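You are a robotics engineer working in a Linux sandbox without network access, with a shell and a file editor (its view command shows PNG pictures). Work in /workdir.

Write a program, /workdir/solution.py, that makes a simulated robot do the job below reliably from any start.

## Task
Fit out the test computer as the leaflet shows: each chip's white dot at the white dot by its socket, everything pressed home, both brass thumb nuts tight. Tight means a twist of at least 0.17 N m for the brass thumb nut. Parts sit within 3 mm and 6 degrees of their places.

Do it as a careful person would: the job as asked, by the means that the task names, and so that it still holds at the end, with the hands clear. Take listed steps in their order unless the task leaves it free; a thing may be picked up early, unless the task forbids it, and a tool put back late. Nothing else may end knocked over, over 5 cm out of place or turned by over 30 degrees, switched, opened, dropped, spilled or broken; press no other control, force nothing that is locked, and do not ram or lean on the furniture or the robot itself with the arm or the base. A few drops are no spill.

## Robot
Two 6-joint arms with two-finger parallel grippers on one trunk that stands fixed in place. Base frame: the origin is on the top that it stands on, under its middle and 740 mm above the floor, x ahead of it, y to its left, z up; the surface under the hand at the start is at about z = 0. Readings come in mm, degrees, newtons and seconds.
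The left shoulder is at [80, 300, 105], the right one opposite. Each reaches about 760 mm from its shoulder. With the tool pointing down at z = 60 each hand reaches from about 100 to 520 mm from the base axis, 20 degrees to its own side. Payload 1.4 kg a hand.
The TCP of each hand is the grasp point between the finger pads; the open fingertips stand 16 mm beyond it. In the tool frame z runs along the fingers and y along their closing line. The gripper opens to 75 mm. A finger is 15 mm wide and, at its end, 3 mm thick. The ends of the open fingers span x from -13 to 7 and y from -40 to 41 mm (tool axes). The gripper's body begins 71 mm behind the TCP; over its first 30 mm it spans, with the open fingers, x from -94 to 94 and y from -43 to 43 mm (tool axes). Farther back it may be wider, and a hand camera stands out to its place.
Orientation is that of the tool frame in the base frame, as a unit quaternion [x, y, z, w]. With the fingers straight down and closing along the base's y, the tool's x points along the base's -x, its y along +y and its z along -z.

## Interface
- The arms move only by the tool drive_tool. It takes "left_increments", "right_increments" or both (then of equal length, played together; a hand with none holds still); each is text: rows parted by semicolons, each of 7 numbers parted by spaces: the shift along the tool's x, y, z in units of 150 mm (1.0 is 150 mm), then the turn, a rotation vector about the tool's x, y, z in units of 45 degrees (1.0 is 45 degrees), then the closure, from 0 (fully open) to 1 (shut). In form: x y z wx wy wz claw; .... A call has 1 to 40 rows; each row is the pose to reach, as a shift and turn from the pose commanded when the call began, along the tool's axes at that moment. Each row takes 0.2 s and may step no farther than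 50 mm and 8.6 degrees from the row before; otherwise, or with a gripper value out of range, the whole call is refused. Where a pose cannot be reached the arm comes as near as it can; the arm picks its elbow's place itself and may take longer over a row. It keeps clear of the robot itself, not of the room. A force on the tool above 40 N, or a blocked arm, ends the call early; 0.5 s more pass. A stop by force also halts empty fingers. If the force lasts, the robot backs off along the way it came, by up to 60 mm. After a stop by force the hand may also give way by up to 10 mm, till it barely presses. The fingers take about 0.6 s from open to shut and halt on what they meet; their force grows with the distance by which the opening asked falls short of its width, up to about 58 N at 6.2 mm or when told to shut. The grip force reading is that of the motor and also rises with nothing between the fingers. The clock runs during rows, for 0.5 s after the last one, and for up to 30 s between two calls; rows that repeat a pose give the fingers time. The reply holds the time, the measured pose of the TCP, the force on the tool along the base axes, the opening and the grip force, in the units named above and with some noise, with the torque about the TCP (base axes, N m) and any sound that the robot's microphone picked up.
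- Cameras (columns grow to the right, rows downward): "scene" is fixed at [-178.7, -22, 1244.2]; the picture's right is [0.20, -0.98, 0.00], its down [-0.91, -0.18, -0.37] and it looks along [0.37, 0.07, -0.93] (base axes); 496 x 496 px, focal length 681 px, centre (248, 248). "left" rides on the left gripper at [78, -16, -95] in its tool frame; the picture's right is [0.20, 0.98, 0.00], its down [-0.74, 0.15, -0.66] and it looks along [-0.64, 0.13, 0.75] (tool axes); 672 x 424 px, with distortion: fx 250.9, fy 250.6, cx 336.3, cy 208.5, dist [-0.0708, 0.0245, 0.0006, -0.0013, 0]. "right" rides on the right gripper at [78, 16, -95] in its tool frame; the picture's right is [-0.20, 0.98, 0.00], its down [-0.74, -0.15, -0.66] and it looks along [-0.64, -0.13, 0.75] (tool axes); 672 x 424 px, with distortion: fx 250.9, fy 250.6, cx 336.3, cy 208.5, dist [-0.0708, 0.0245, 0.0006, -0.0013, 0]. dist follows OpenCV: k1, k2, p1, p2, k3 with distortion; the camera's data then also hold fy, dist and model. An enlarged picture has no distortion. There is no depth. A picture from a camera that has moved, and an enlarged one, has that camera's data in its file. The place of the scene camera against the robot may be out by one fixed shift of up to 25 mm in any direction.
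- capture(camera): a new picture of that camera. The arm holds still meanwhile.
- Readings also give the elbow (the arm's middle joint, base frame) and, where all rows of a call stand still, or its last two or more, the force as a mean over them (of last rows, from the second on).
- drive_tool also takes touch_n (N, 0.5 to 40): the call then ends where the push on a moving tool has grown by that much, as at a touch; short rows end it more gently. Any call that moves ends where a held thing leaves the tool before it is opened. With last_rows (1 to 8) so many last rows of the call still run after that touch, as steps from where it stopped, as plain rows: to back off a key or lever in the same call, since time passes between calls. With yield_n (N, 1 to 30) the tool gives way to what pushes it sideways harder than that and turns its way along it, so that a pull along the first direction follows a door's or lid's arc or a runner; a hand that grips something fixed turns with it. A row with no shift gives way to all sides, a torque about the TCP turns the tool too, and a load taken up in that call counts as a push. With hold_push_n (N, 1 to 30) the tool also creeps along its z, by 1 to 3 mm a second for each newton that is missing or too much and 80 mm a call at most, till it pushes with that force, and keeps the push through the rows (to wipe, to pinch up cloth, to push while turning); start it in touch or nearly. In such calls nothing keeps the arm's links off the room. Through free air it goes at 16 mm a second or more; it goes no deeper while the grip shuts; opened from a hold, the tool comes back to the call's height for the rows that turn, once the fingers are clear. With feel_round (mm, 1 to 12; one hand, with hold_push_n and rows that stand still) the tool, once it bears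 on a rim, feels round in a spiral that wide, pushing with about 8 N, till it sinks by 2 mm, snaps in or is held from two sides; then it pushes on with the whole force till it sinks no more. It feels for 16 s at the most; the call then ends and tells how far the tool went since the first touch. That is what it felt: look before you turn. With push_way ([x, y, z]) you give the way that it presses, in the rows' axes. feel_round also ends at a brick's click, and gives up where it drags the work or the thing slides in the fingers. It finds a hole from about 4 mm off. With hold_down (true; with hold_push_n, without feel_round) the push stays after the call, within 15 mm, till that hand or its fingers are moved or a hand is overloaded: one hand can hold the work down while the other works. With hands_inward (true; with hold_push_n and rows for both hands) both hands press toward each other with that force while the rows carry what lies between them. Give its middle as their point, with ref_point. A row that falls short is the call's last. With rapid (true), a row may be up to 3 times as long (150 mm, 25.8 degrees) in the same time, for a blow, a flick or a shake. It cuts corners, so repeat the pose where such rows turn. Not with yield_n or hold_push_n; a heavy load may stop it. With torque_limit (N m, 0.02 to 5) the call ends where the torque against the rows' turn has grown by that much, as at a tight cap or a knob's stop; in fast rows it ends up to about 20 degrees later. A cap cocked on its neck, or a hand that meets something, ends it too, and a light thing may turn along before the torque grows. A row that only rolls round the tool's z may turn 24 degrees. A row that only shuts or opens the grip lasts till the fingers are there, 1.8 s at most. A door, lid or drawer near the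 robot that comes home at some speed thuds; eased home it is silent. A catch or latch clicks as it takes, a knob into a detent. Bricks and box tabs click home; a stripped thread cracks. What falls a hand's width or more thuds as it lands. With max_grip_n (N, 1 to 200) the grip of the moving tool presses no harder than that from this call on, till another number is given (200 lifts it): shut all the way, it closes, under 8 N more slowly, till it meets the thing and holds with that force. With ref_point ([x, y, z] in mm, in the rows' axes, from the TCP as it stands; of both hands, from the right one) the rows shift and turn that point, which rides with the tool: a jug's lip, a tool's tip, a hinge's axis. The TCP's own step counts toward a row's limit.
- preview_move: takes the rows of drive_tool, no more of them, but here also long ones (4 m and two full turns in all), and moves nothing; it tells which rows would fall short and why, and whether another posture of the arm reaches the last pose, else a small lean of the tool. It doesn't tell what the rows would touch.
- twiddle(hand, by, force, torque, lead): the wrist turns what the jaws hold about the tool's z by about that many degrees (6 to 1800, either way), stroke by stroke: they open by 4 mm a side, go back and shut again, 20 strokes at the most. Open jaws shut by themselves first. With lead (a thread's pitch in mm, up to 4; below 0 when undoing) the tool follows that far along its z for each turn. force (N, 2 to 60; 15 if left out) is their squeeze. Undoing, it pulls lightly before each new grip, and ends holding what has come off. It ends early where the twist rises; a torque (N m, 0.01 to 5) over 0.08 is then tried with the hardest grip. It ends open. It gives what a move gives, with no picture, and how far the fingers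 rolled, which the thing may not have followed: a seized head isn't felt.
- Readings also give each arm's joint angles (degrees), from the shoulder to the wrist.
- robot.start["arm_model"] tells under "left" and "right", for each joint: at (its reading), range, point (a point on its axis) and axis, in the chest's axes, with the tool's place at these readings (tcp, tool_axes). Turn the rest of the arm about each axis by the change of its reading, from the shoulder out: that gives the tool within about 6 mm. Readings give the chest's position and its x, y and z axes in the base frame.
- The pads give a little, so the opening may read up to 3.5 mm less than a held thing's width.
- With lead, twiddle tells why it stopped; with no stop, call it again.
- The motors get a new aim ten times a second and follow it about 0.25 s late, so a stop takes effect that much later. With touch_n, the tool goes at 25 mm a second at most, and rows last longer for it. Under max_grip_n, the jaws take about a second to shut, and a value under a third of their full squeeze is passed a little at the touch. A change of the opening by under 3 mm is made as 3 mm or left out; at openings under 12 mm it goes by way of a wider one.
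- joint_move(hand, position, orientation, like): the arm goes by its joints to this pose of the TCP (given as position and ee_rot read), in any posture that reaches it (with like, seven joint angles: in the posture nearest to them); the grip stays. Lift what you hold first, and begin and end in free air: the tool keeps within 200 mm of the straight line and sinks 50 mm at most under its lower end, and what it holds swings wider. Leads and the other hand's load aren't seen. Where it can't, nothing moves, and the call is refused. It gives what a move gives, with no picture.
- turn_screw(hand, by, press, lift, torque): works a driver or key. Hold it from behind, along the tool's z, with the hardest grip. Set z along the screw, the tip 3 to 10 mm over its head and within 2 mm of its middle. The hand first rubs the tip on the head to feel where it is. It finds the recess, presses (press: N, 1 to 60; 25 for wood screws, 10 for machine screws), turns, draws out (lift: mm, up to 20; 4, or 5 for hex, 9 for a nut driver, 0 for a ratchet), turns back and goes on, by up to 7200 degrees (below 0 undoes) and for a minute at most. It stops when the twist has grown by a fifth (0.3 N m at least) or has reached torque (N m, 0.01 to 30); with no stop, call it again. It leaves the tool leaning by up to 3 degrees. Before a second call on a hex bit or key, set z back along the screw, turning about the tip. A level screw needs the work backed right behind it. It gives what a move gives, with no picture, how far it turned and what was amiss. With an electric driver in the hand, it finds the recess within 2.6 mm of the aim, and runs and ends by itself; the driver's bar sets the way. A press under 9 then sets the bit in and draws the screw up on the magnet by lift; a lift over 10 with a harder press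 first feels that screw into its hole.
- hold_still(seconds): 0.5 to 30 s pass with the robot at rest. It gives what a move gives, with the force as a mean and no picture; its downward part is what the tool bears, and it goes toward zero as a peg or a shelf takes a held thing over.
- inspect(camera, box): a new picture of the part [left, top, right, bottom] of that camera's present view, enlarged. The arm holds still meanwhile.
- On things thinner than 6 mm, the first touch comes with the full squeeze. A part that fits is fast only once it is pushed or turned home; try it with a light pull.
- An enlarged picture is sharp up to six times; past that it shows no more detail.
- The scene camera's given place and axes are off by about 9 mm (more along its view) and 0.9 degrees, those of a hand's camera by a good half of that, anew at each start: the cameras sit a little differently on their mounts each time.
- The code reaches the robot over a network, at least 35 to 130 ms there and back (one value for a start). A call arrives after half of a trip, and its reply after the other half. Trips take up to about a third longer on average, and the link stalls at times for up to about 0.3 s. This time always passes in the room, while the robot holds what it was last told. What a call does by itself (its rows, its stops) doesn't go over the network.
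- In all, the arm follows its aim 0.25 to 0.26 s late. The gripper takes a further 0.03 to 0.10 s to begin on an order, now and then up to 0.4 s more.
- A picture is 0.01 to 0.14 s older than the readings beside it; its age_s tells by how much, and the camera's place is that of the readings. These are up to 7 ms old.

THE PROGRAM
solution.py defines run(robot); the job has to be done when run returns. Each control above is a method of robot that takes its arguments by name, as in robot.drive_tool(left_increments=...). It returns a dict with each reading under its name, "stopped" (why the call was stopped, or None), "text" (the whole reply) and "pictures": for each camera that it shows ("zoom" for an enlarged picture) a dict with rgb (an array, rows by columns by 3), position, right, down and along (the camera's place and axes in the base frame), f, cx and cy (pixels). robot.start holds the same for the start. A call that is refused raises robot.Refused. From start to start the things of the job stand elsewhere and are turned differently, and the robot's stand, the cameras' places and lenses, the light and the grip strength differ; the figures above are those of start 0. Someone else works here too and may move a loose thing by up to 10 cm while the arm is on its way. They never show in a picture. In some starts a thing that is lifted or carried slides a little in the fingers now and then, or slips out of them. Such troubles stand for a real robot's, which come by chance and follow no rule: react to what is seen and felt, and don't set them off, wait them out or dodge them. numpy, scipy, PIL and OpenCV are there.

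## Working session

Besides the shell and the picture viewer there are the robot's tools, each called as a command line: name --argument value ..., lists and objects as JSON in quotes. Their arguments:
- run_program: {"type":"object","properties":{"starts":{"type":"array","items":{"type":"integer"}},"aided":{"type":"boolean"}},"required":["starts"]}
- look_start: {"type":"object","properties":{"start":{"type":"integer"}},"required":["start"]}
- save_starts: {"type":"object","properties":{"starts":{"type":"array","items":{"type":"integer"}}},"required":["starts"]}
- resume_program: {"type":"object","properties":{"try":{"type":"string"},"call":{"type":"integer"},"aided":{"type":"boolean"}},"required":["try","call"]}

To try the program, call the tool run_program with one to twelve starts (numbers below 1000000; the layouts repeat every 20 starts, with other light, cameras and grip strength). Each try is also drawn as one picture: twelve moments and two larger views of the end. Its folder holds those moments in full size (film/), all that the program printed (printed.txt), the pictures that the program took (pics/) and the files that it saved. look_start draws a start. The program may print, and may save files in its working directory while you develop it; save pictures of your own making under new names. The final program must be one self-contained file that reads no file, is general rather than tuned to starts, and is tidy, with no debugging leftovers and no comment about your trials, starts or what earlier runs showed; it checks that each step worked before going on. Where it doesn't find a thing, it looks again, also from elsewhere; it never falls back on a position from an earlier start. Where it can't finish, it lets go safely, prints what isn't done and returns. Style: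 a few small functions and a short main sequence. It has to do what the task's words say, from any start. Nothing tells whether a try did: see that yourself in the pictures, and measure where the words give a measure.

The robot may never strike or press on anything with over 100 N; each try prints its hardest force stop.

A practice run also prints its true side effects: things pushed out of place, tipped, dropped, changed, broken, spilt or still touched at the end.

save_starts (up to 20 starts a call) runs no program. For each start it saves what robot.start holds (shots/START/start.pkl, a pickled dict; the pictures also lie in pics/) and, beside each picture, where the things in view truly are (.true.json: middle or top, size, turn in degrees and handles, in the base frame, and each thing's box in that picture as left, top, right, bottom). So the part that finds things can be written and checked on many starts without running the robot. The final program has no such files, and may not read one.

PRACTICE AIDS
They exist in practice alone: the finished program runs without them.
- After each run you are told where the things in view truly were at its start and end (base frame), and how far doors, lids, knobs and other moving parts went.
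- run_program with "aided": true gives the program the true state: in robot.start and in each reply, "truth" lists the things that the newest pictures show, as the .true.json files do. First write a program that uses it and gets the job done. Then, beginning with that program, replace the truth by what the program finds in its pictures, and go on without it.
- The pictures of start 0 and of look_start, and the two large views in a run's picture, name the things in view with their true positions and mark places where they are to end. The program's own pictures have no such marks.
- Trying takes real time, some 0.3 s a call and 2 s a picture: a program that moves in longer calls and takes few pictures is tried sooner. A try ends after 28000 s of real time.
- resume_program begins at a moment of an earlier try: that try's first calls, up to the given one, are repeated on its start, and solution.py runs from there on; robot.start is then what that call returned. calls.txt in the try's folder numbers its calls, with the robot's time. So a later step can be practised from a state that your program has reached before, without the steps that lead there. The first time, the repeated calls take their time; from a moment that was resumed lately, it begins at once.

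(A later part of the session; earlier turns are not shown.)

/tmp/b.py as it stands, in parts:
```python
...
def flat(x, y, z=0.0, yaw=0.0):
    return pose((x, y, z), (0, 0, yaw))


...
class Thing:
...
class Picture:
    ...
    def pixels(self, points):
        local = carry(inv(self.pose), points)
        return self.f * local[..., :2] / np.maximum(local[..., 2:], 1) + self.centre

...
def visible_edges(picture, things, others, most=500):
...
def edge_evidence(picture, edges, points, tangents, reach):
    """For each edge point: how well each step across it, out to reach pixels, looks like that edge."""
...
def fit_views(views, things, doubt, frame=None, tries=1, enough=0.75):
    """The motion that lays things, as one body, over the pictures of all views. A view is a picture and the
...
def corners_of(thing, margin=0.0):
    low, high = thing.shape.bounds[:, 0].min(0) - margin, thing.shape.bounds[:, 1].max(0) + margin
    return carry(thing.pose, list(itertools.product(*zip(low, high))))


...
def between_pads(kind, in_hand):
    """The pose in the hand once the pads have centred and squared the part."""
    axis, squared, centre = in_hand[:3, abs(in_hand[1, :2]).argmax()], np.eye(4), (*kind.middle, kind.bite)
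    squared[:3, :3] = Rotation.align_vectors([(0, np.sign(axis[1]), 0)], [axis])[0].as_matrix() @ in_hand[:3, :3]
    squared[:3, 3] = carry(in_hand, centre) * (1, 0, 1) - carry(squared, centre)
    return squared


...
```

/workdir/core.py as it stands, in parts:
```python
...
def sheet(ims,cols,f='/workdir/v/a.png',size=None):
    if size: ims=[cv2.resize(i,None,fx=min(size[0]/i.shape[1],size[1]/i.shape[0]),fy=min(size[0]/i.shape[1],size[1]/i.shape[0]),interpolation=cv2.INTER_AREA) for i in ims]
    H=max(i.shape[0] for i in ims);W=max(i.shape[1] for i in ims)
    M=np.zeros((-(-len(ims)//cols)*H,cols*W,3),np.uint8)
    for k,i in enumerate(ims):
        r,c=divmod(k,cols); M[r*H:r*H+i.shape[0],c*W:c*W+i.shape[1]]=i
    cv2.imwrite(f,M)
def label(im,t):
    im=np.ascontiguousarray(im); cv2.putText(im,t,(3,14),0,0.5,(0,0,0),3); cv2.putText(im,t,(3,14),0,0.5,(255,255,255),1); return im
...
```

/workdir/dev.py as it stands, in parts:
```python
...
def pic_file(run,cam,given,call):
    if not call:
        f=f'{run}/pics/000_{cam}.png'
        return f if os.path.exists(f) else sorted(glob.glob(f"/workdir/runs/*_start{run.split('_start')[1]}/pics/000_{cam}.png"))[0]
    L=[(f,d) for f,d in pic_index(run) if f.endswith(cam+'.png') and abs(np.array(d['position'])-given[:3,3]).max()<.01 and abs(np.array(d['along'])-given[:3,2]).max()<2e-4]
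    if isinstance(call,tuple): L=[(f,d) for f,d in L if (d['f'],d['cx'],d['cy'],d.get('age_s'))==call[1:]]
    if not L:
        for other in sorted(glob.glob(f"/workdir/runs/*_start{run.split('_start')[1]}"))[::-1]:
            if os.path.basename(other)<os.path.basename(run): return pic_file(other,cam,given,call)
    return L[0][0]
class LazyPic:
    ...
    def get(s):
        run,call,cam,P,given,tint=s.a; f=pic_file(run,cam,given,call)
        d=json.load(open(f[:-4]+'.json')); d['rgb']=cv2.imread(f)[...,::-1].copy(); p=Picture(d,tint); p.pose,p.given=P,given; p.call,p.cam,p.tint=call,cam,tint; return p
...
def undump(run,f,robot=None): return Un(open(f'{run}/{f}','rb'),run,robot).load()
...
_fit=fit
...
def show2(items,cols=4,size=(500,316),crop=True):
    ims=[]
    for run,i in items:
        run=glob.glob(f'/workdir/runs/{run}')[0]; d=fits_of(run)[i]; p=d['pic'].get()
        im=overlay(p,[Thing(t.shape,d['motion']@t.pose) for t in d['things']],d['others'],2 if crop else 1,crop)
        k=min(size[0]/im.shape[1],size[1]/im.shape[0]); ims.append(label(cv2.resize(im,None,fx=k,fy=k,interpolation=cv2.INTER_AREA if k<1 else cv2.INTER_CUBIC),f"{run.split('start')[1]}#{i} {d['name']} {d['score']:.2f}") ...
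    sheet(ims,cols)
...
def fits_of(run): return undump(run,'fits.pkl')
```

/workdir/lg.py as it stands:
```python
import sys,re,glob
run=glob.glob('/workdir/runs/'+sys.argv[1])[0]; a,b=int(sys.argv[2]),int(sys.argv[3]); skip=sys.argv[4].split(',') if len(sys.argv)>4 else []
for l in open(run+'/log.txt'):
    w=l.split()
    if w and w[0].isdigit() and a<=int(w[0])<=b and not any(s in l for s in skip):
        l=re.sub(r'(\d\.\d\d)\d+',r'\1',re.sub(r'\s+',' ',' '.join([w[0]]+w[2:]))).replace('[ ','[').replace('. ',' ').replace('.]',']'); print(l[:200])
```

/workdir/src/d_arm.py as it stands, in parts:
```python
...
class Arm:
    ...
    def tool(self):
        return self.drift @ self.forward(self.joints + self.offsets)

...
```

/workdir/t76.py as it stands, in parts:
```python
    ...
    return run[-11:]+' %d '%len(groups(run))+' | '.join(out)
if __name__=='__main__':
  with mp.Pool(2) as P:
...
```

```bash
cd /workdir; python lg.py 069_start58 748 830 | grep -v "held \[" | cut -c1-170 | head -64; python lg.py 069_start58 748 800 | grep "held \[" | cut -c1-170 | sed -n '1~4p' | head -20
```

```text
748 fit#465 sight BOARD 0.71 n=339 [-0.4 3.1 -0 0.3 0.2 0.2] 0.5s
748 fit#466 seated 14
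748 seen at seat 0.79 -0.36 0.53 [0.36 -0.14 -0.54 -0.21 -0.04 0.17]
748 CHECKPOINT
748 STEP 14 blue card
748 MOVE blue card left True grip 1.32 [341.75 82.87 7.48 1.02 -0.94 -86.6 ] [-22.45 305.87] tilt -1.40e-14 [1 0 66]
751 fit#467 sight RACK 1.00 n=292 [0.2 0 0.5 -0.2 0.2 0.3] 0.2s
753 fit#468 sight RACK 0.99 n=320 [-1.6 -0.4 -0.3 -0 -0.1 -0.1] 0.1s
757 fit#469 sight RACK 1.00 n=300 [0.1 -0.1 0.3 -0.3 -0 0 ] 0.2s
758 gripped [1.47 0 2.85 -0 0.77 -0 ] 0.8
760 fit#470 stays RACK 0.97 n=378 [0 0.8 0.2 0.2 -0.1 -0.1] 0.3s
765 fit#471 show_held blue card 0.77 n=122 [2 1.5 -6.6 0.3 0.7 -0.5] 0.2s
765 fit#472 show_held FINGERS 0.76 n=76 [0.2 -0.1 -0.1 -0.1 -0.1 -0 ] 1.6s
765 SHOWN 0.64 0.76 [-0.05 -1.54 -0.4 1.33 -0.6 -0.09]
765 fit#473 joint 0.64 n=197
765 fit#474 joint 0.64 n=197
767 fit#475 sight BOARD 0.87 n=230 [-1.4 3.7 -0.8 0.4 0.3 0.3] 0.3s
767 fit#476 see_held blue card 0.58 n=101 [-0.5 -0.1 0 0 0.3 -0.5] 0.4s
767 fit#477 see_held blue card 0.64 n=97 [-0.8 1.4 0.7 1.9 0.5 -0.1] 2.1s
767 miss [-1.36 3.93 -8.25 0.34 -0.05 0.74] in hand [-0.51 -0.13 0.01 0.05 0.31 -0.48]
770 fit#478 sight BOARD 0.84 n=232 [0 -1.1 -0.4 0.1 -0.1 -0.3] 0.7s
770 fit#479 see_held blue card 0.58 n=109 [-0.9 -0.2 0 0 0.6 -0.5] 0.9s
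770 fit#480 see_held blue card 0.60 n=109 [-0.9 0.6 0.8 1.1 0.5 -0.3] 2.6s
770 miss [0.12 -1.35 -0.43 0.09 -0.16 -0.27] in hand [-0.86 -0.21 0.02 0.05 0.58 -0.53]
772 fit#481 sight BOARD 0.88 n=240 [-0 0 0.2 -0 0.1 0 ] 0.1s
772 fit#482 see_held blue card 0.56 n=109 [-0.7 -0.1 0 0 0.4 -0.5] 0.2s
772 fit#483 see_held blue card 0.59 n=109 [-1 1 1 1.5 0.5 -0.2] 1.0s
772 miss [-0.01 -0.05 -0.24 -0.01 0.34 0.2 ] in hand [-0.66 -0.14 0 0.04 0.43 -0.54]
776 fit#484 sight BOARD 0.82 n=235 [-0.3 0.1 -0.6 -0.1 0.1 0.1] 0.7s
776 fit#485 see_held blue card 0.58 n=110 [-1.2 -0.3 0 0.1 0.8 -0.6] 0.9s
776 fit#486 see_held blue card 0.62 n=109 [-1.3 0.3 0.8 0.8 0.7 -0.5] 1.5s
776 pushed 26 9.26 0.23 [-0.32 0.22 8.99 0.31 -0.49 -0.24] [-1.1 1.1 7.1]
782 fit#487 show_held blue card 0.78 n=126 [4.3 3.9 -6 0.3 0.4 -0.4] 0.2s
782 fit#488 show_held FINGERS 0.85 n=56 [0 -0 0.3 -0.2 -0.2 -0 ] 1.2s
782 SHOWN 0.68 0.84 [0.1 -0.87 -0.05 0.68 0.12 0.03]
782 fit#489 joint 0.69 n=209
782 fit#490 joint 0.69 n=209
784 fit#491 sight BOARD 0.84 n=243 [-1.3 3.5 -1.1 0.5 0.3 0.2] 0.4s
784 fit#492 see_held blue card 0.44 n=78 [-0.6 -0.1 -0 0 0.4 -0.5] 0.4s
784 fit#493 see_held blue card 0.49 n=78 [-0.4 -0.8 -0.5 -0.9 0.3 -0.8] 1.2s
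784 miss [-1.3 4.14 -9.08 0.35 0.03 0.55] in hand [-0.59 -0.07 -0 0.01 0.37 -0.53]
789 fit#494 sight BOARD 0.80 n=216 [0.1 -1 0.1 -0.2 -0.1 -0.2] 0.6s
789 fit#495 see_held blue card 0.53 n=91 [-0.3 -0.1 0 0.1 0.2 -0.5] 0.6s
789 fit#496 see_held blue card 0.63 n=107 [-0.6 1 0.3 1.4 0.3 -0.2] 1.7s
789 miss [-1.51 -0.73 -0.21 -0.22 0.45 -0.19] in hand [-0.33 -0.12 0.02 0.09 0.18 -0.46]
793 fit#497 sight BOARD 0.88 n=243 [-0.1 0.4 -0.1 0.3 0 0 ] 0.8s
793 fit#498 see_held blue card 0.54 n=110 [-0.4 -0.1 0 0 0.3 -0.4] 0.4s
793 fit#499 see_held blue card 0.58 n=109 [-0.5 0.6 0.4 0.9 0.3 -0.2] 1.2s
793 miss [-0.07 -0.19 0.14 0.07 -0.11 -0.1 ] in hand [-0.42 -0.1 0.01 0.05 0.27 -0.44]
797 fit#500 sight BOARD 0.88 n=215 [-0.2 -0.1 -0.7 -0 0 0 ] 0.1s
797 fit#501 see_held blue card 0.57 n=110 [-0.3 -0.1 0 0.1 0.2 -0.5] 0.2s
797 fit#502 see_held blue card 0.61 n=108 [-0.6 1 0.6 1.3 0.4 -0.2] 0.6s
797 pushed 30 9.06 0.18 [0.72 0.33 8.84 0.27 -0.89 0.21] [0.8 1 9.1]
803 fit#503 show_held blue card 0.78 n=92 [2.5 0.4 -4.9 0.1 -0.3 0.3] 0.1s
803 fit#504 show_held FINGERS 0.76 n=55 [-0.2 0.2 -0.2 0.3 0.4 0 ] 0.5s
803 SHOWN 0.67 0.76 [-0.5 0.11 -0.68 -0.39 -0.01 0.49]
803 fit#505 joint 0.68 n=175
803 fit#506 joint 0.68 n=175
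805 fit#507 sight BOARD 0.85 n=223 [-1.3 3.6 -1.2 0.4 0.3 0.1] 0.2s
805 fit#508 see_held blue card 0.66 n=99 [0.3 0 0 0 -0.2 0 ] 0.2s
805 fit#509 see_held blue card 0.61 n=105 [0.2 0.4 -0.3 0.4 -0 0.1] 1.4s
805 miss [-4.17 4.25 -9.48 0.26 0.64 -0.06] in hand [0.35 0.01 0 0.03 -0.22 0.02]
808 fit#510 sight BOARD 0.81 n=222 [-0.2 -0.3 0.1 0.1 0 -0.1] 0.3s
808 fit#511 see_held blue card 0.63 n=109 [0.3 0 -0 0 -0.2 -0 ] 0.3s
759 held [12 -4 -1] tilt 0 est 0 w 0.8 F [-0.3 1 -0.8]
769 held [18 -5 -1] tilt 2 est 0 w 0.8 F [0.2 0.9 0.8]
775 held [18 -5 0] tilt 2 est 1 w 0.8 F [-1.1 1.1 7.1]
785 held [18 -6 -0] tilt 2 est 1 w 0.8 F [-0.7 -0.1 -0.1]
790 held [18 -6 -0] tilt 2 est 0 w 0.8 F [-2.6 0.1 -1 ]
795 held [23 -3 8] tilt 3 est 1 w 0.8 F [-2.3 -0.2 27.8]
```

```bash
cd /workdir; python -c "
from dev import *
show2([('069_start58',i) for i in (473,474,482,485,489,490,495,501,505)],3,(600,400),False)"
```

```text
(no output)
```

View /workdir/v/a.png

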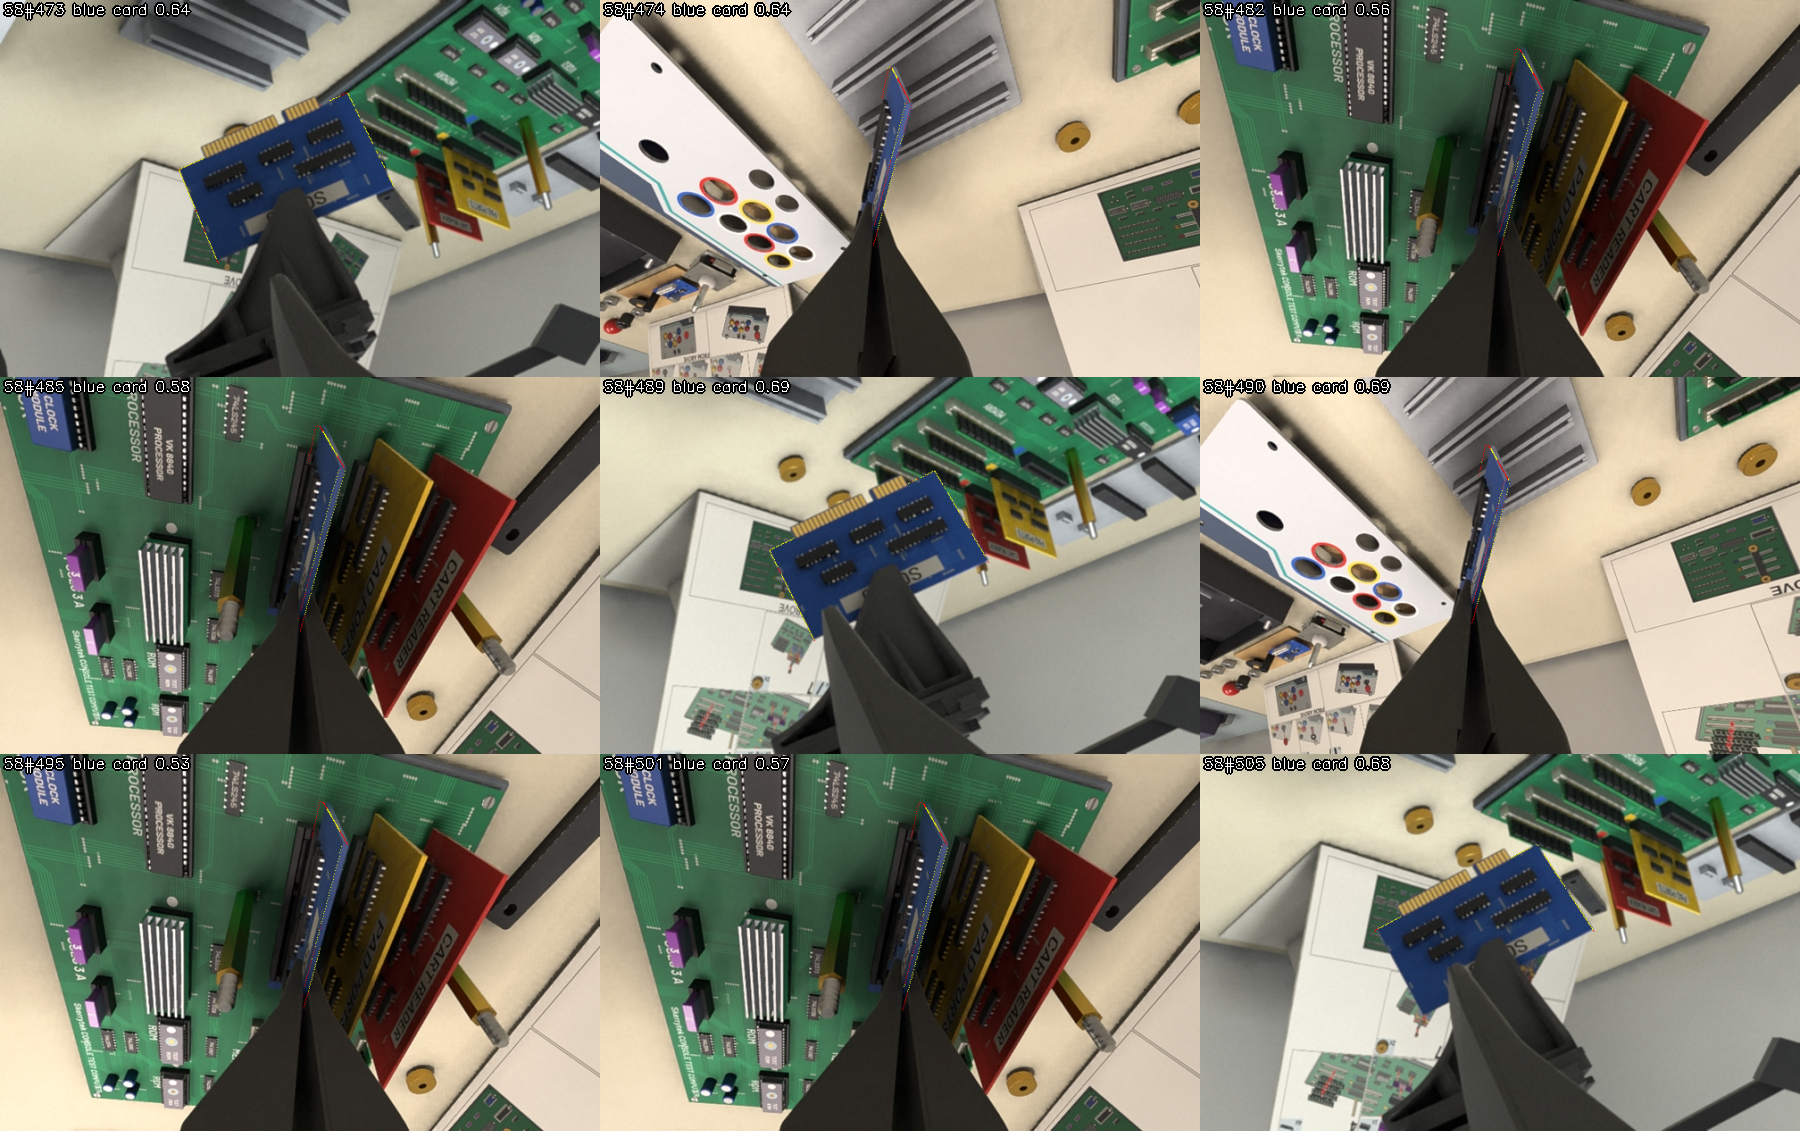

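```bash
cd /workdir; cat > t82.py <<'E'
from dev import *
def big(run,idx,k=4,cols=None):
    run=glob.glob('/workdir/runs/'+run)[0]; ims=[]
    for i in idx:
        d=fits_of(run)[i]; p=d['pic'].get(); T=[Thing(t.shape,d['motion']@t.pose) for t in d['things']]
        px=p.pixels(corners_of(T[0],6)); a=np.clip(px.min(0),0,p.size).astype(int); b=np.clip(px.max(0),0,p.size).astype(int)
        raw=cv2.resize(p.rgb[...,::-1],None,fx=k,fy=k,interpolation=cv2.INTER_CUBIC); raw=(255*(raw/255)**0.7).astype(np.uint8)
        e=visible_edges(p,T,d['others'],1500); q,n,off,st=edge_evidence(p,e,e.points,e.tangents,1)
        for (u,v),g in zip(q,st.max(1)): cv2.circle(raw,(int((u+.5)*k),int((v+.5)*k)),1,(0,255,255) if g>.2 else (0,0,255),-1)
        ims.append(label(raw[a[1]*k:b[1]*k,a[0]*k:b[0]*k],'#%d %.2f'%(i,d['score'])))
    sheet(ims,cols or len(ims))
if __name__=='__main__': big(sys.argv[1],[int(a) for a in sys.argv[3:]],int(sys.argv[2]))
E
python t82.py 069_start58 4 474 482 483 501
```

```text
(no output)
```

View /workdir/v/a.png

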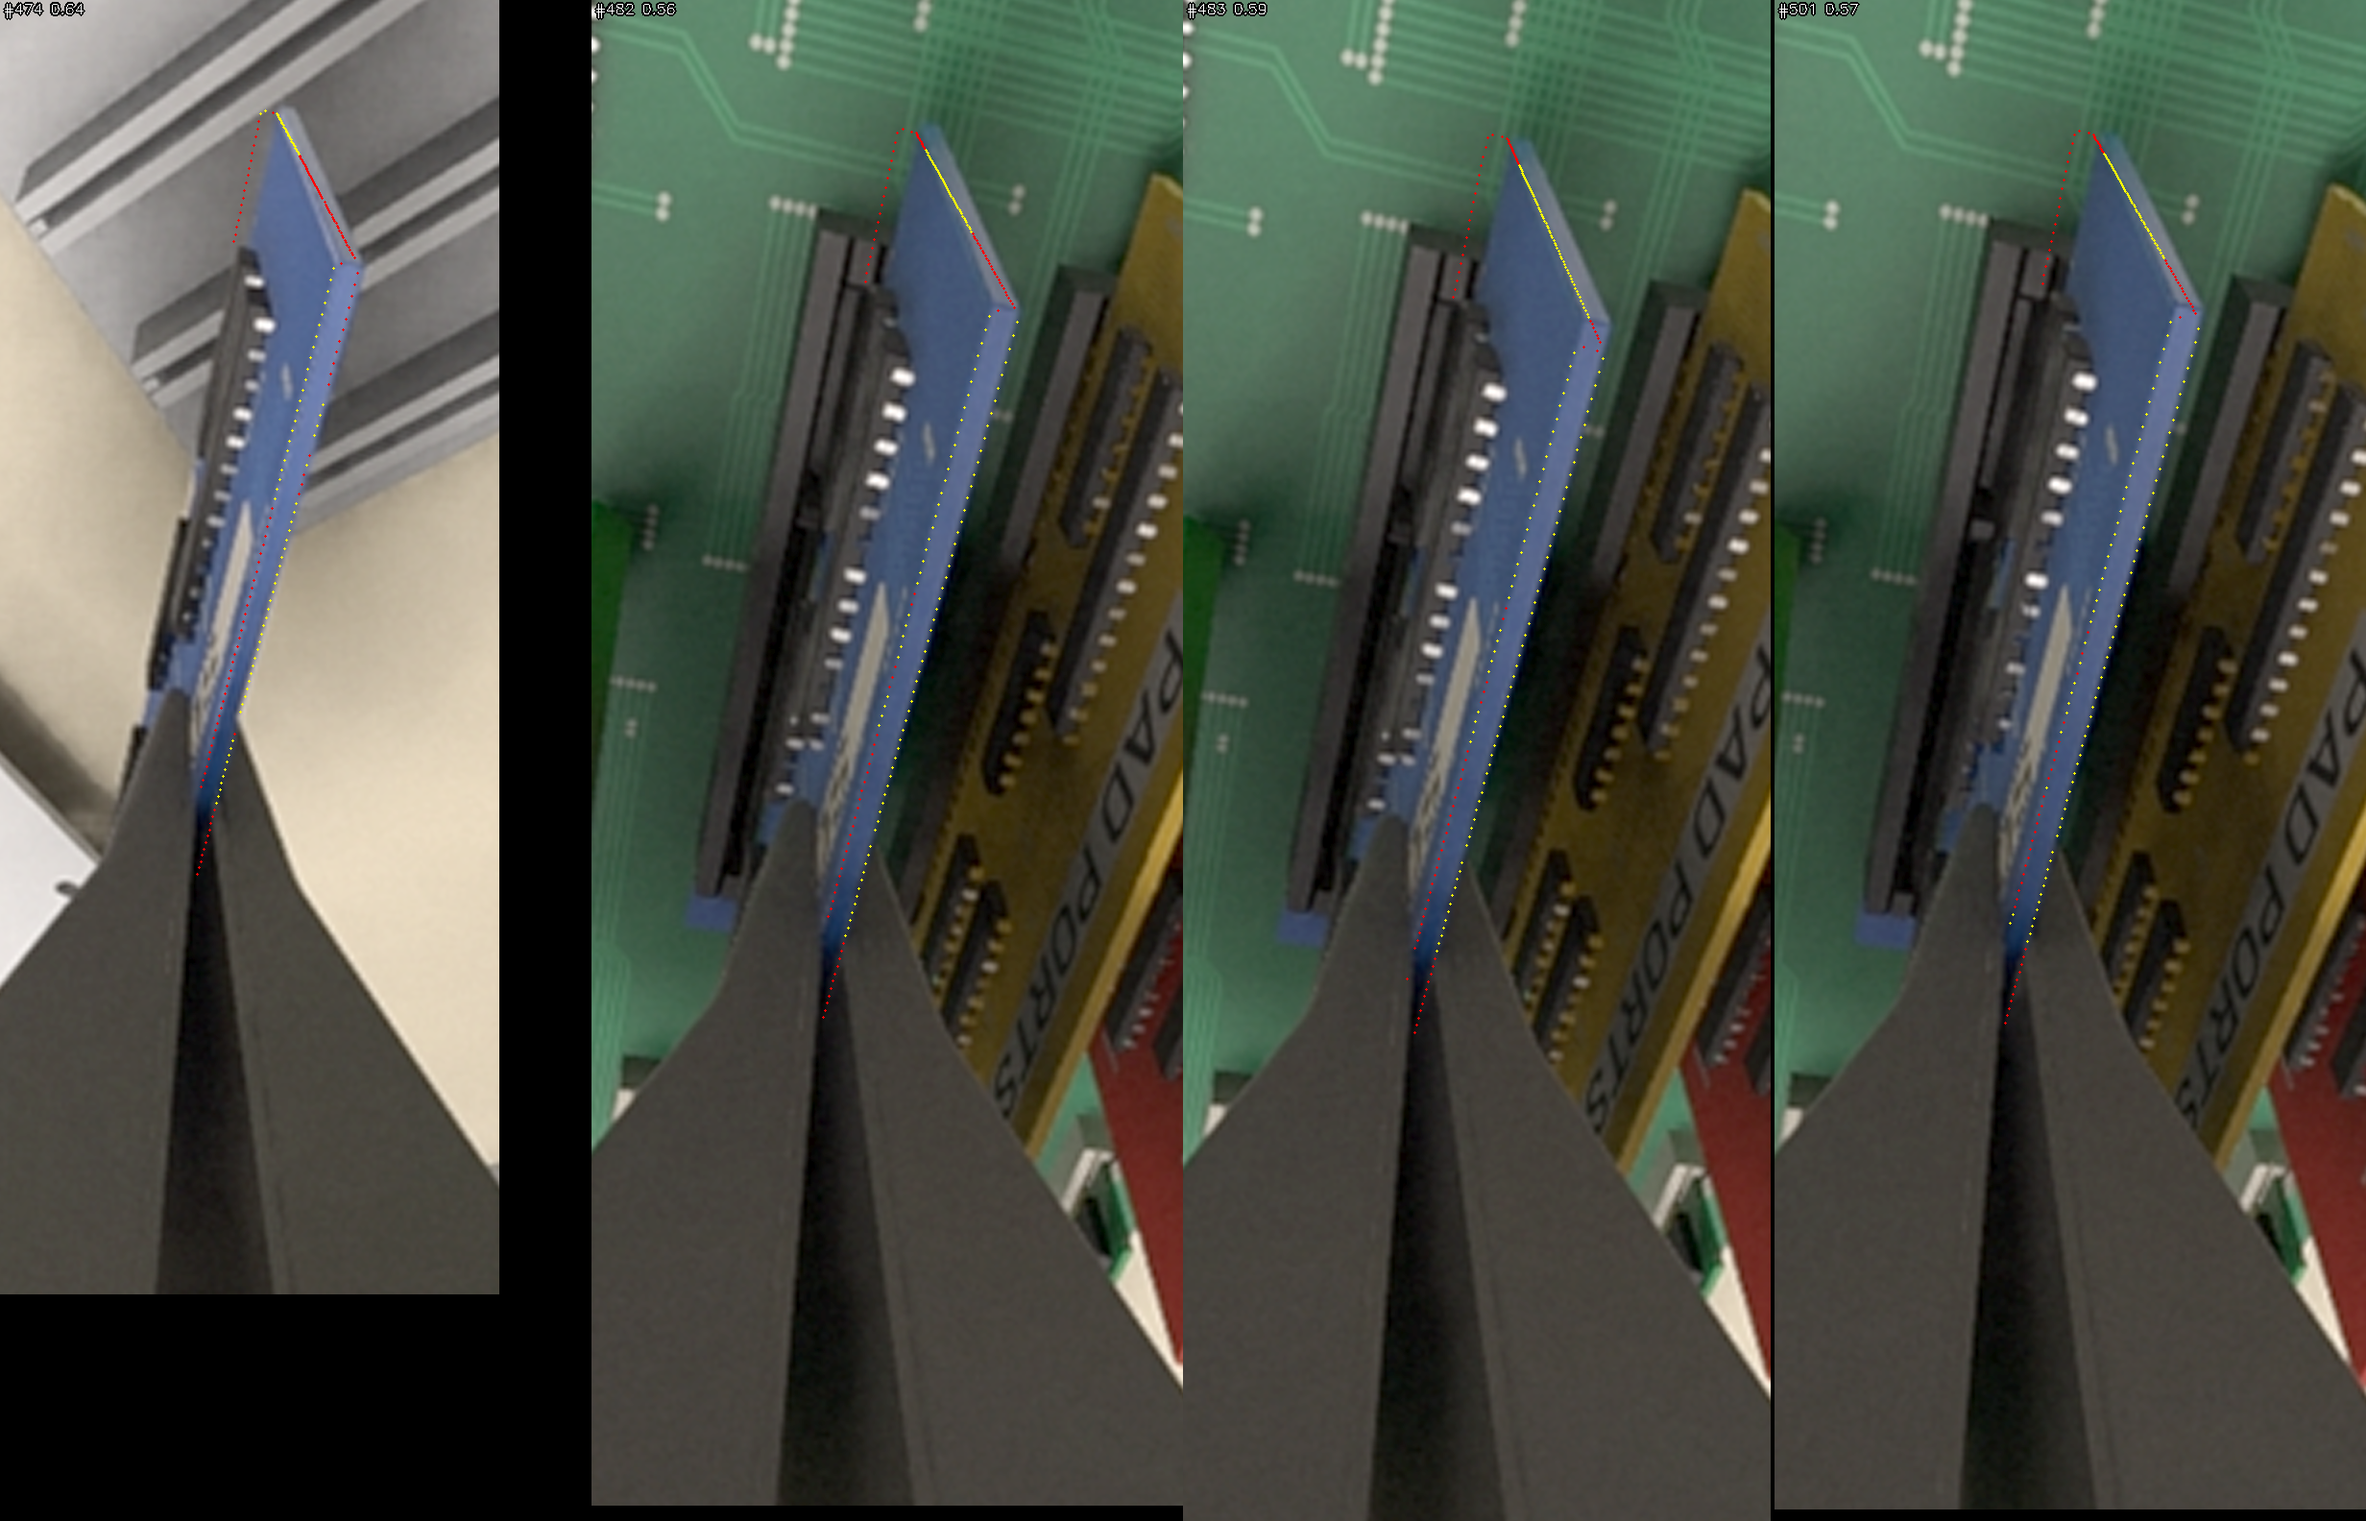

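```bash
cd /workdir; cat > t83.py <<'E'
from dev import *
from collections import defaultdict
D=defaultdict(list)
for run in sorted(glob.glob('runs/066_*')):
    F=undump(run,'fits.pkl'); slid=False; last=None
    for i,d in enumerate(F):
        if d['name']!=last and d['by']=='see_held': slid=False; last=d['name']
        if d['by']=='see_held' and d['tries']==4:
            if F[i+1]['score']>d['score']+0.15: slid=True
            if slid: continue
            P=d['things'][0].pose; g=gap(inv(d['frame'])@P,inv(d['frame'])@d['motion']@P)
            D[d['name']].append((d['score'],*g,int(run.split('start')[1])))
        if d['by']=='stays': slid=False
for k,v in D.items():
    v=np.array(v); g=v[v[:,0]>0.75]; print(k,len(v),len(g),'score',np.percentile(v[:,0],(10,50,90)),'mean',g[:,1:7].mean(0),'sd',g[:,1:7].std(0),'max|y|',abs(g[:,2]).max().round(2))
    if 'card' in k: print('   ',{int(s):np.median(v[v[:,-1]==s][:,[0,2,4]],axis=0).round(2).tolist() for s in set(v[:,-1])})
E
python t83.py
cat > t84.py <<'E'
from dev import *
from t82 import big
run='/workdir/runs/069_start58'; F=fits_of(run)
for i in (476,482,485):
    d=F[i]; p=d['pic'].get(); t=d['things'][0]; tool=d['frame']@flat(0,0,-12)
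    sq=Thing(t.shape,tool@between_pads(CARDS[2],inv(tool)@t.pose))
    for doubt in ((0.3, 0.7, 0.3, 1, 0.3, 1),(0.3,0.3,0.3,0.3,0.3,0.3)):
        f=_fit(p,[sq],d['others'],doubt,d['frame'],4) if False else core.fit_views([(p,d['others'])],[sq],doubt,d['frame'],4)
        print(i,doubt,round(f.score,2),gap(inv(tool)@sq.pose,inv(tool)@f.motion@sq.pose))
    d['things'],d['motion']=[sq],f.motion
big('069_start58',[476,482,485],3)
E
python t84.py
```

```text
processor 30 12 score [0.59 0.73 0.79] mean [-0.02  0.33 -0.08  0.23 -0.02 -0.01] sd [0.2  0.36 0.13 0.22 0.11 0.35] max|y| 0.76
video chip 33 28 score [0.7  0.86 0.94] mean [-0.14 -0.   -0.07 -0.14  0.14 -0.26] sd [0.96 0.74 0.55 0.32 0.3  0.27] max|y| 1.4
ROM 62 59 score [0.78 0.87 0.98] mean [-0.04  0.15 -0.06 -0.01  0.17  0.06] sd [0.56 0.76 0.36 0.26 0.23 0.29] max|y| 1.59
clock chip 26 15 score [0.53 0.85 0.91] mean [ 0.2   0.45  0.25  0.4  -0.1   0.  ] sd [0.43 0.59 0.47 0.35 0.12 0.54] max|y| 1.2
fuse 41 16 score [0.57 0.7  0.88] mean [-0.04 -0.4   0.05  0.56 -0.12  0.55] sd [0.15 0.36 0.14 0.79 0.18 0.83] max|y| 1.0
heat sink 29 17 score [0.68 0.77 0.82] mean [ 0.09 -0.44 -0.12  0.09 -0.05 -0.08] sd [0.27 0.66 0.11 0.31 0.18 0.35] max|y| 1.25
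memory module 346 16 score [0.39 0.61 0.72] mean [-0.25 -0.38  0.02 -0.79  0.01 -0.15] sd [0.22 0.28 0.1  0.6  0.07 0.3 ] max|y| 0.96
red card 69 17 score [0.68 0.72 0.86] mean [ 0.1  -0.69  0.12 -0.15 -0.19  0.28] sd [0.38 0.17 0.08 0.15 0.17 0.12] max|y| 0.94
    {0: [0.72, -0.58, -0.27], 1: [0.89, -0.82, -0.04], 3: [0.89, -0.79, 0.04], 6: [0.71, 0.09, -0.18], 7: [0.71, 0.27, -0.26], 9: [0.72, 0.13, 0.06], 14: [0.79, -0.62, -0.3], 15: [0.86, -0.55, -0.25], 16: [0.71, -0.88, 0.03]}
yellow card 32 13 score [0.58 0.74 0.93] mean [ 0.26 -0.82  0.11 -0.07  0.06  0.25] sd [0.25 0.28 0.1  0.08 0.29 0.2 ] max|y| 1.14
    {0: [0.66, -0.98, 0.42], 1: [0.93, -0.92, -0.12], 3: [0.93, -1.07, -0.05], 6: [0.73, -0.37, 0.01], 7: [0.74, -0.38, 0.08], 9: [0.72, -0.05, -0.1], 11: [0.53, -0.13, 0.73], 14: [0.86, -0.88, -0.09], 16: [0.62, 1.17, -0.21]}
476 (0.3, 0.7, 0.3, 1, 0.3, 1) 0.59 [-0.35 -1.65 -0.06  1.31 -0.01  0.36]
476 (0.3, 0.3, 0.3, 0.3, 0.3, 0.3) 0.37 [-0.02 -0.27  0.01  0.2   0.05  0.25]
482 (0.3, 0.7, 0.3, 1, 0.3, 1) 0.59 [-0.35 -1.78 -0.06  1.39 -0.02  0.46]
482 (0.3, 0.3, 0.3, 0.3, 0.3, 0.3) 0.41 [ 0.04 -0.11  0.02  0.05  0.06  0.3 ]
485 (0.3, 0.7, 0.3, 1, 0.3, 1) 0.59 [-0.46 -2.34 -0.1   1.84  0.01  0.51]
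485 (0.3, 0.3, 0.3, 0.3, 0.3, 0.3) 0.41 [ 0.05 -0.21  0.02  0.14  0.06  0.31]/workdir/t83.py:15: RuntimeWarning: Mean of empty slice.
  v=np.array(v); g=v[v[:,0]>0.75]; print(k,len(v),len(g),'score',np.percentile(v[:,0],(10,50,90)),'mean',g[:,1:7].mean(0),'sd',g[:,1:7].std(0),'max|y|',abs(g[:,2]).max().round(2))
numpy/_core/_methods.py:136: RuntimeWarning: invalid value encountered in divide
  ret = um.true_divide(
numpy/_core/_methods.py:222: RuntimeWarning: Degrees of freedom <= 0 for slice
  ret = _var(a, axis=axis, dtype=dtype, out=out, ddof=ddof,
numpy/_core/_methods.py:180: RuntimeWarning: invalid value encountered in divide
  arrmean = um.true_divide(arrmean, div, out=arrmean,
numpy/_core/_methods.py:211: RuntimeWarning: invalid value encountered in divide
  ret = um.true_divide(
Traceback (most recent call last):
  File "/workdir/t83.py", line 15, in <module>
    v=np.array(v); g=v[v[:,0]>0.75]; print(k,len(v),len(g),'score',np.percentile(v[:,0],(10,50,90)),'mean',g[:,1:7].mean(0),'sd',g[:,1:7].std(0),'max|y|',abs(g[:,2]).max().round(2))
                                                                                                                                                          ~~~~~~~~~~~~~~~^^
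ValueError: zero-size array to reduction operation maximum which has no identity
```

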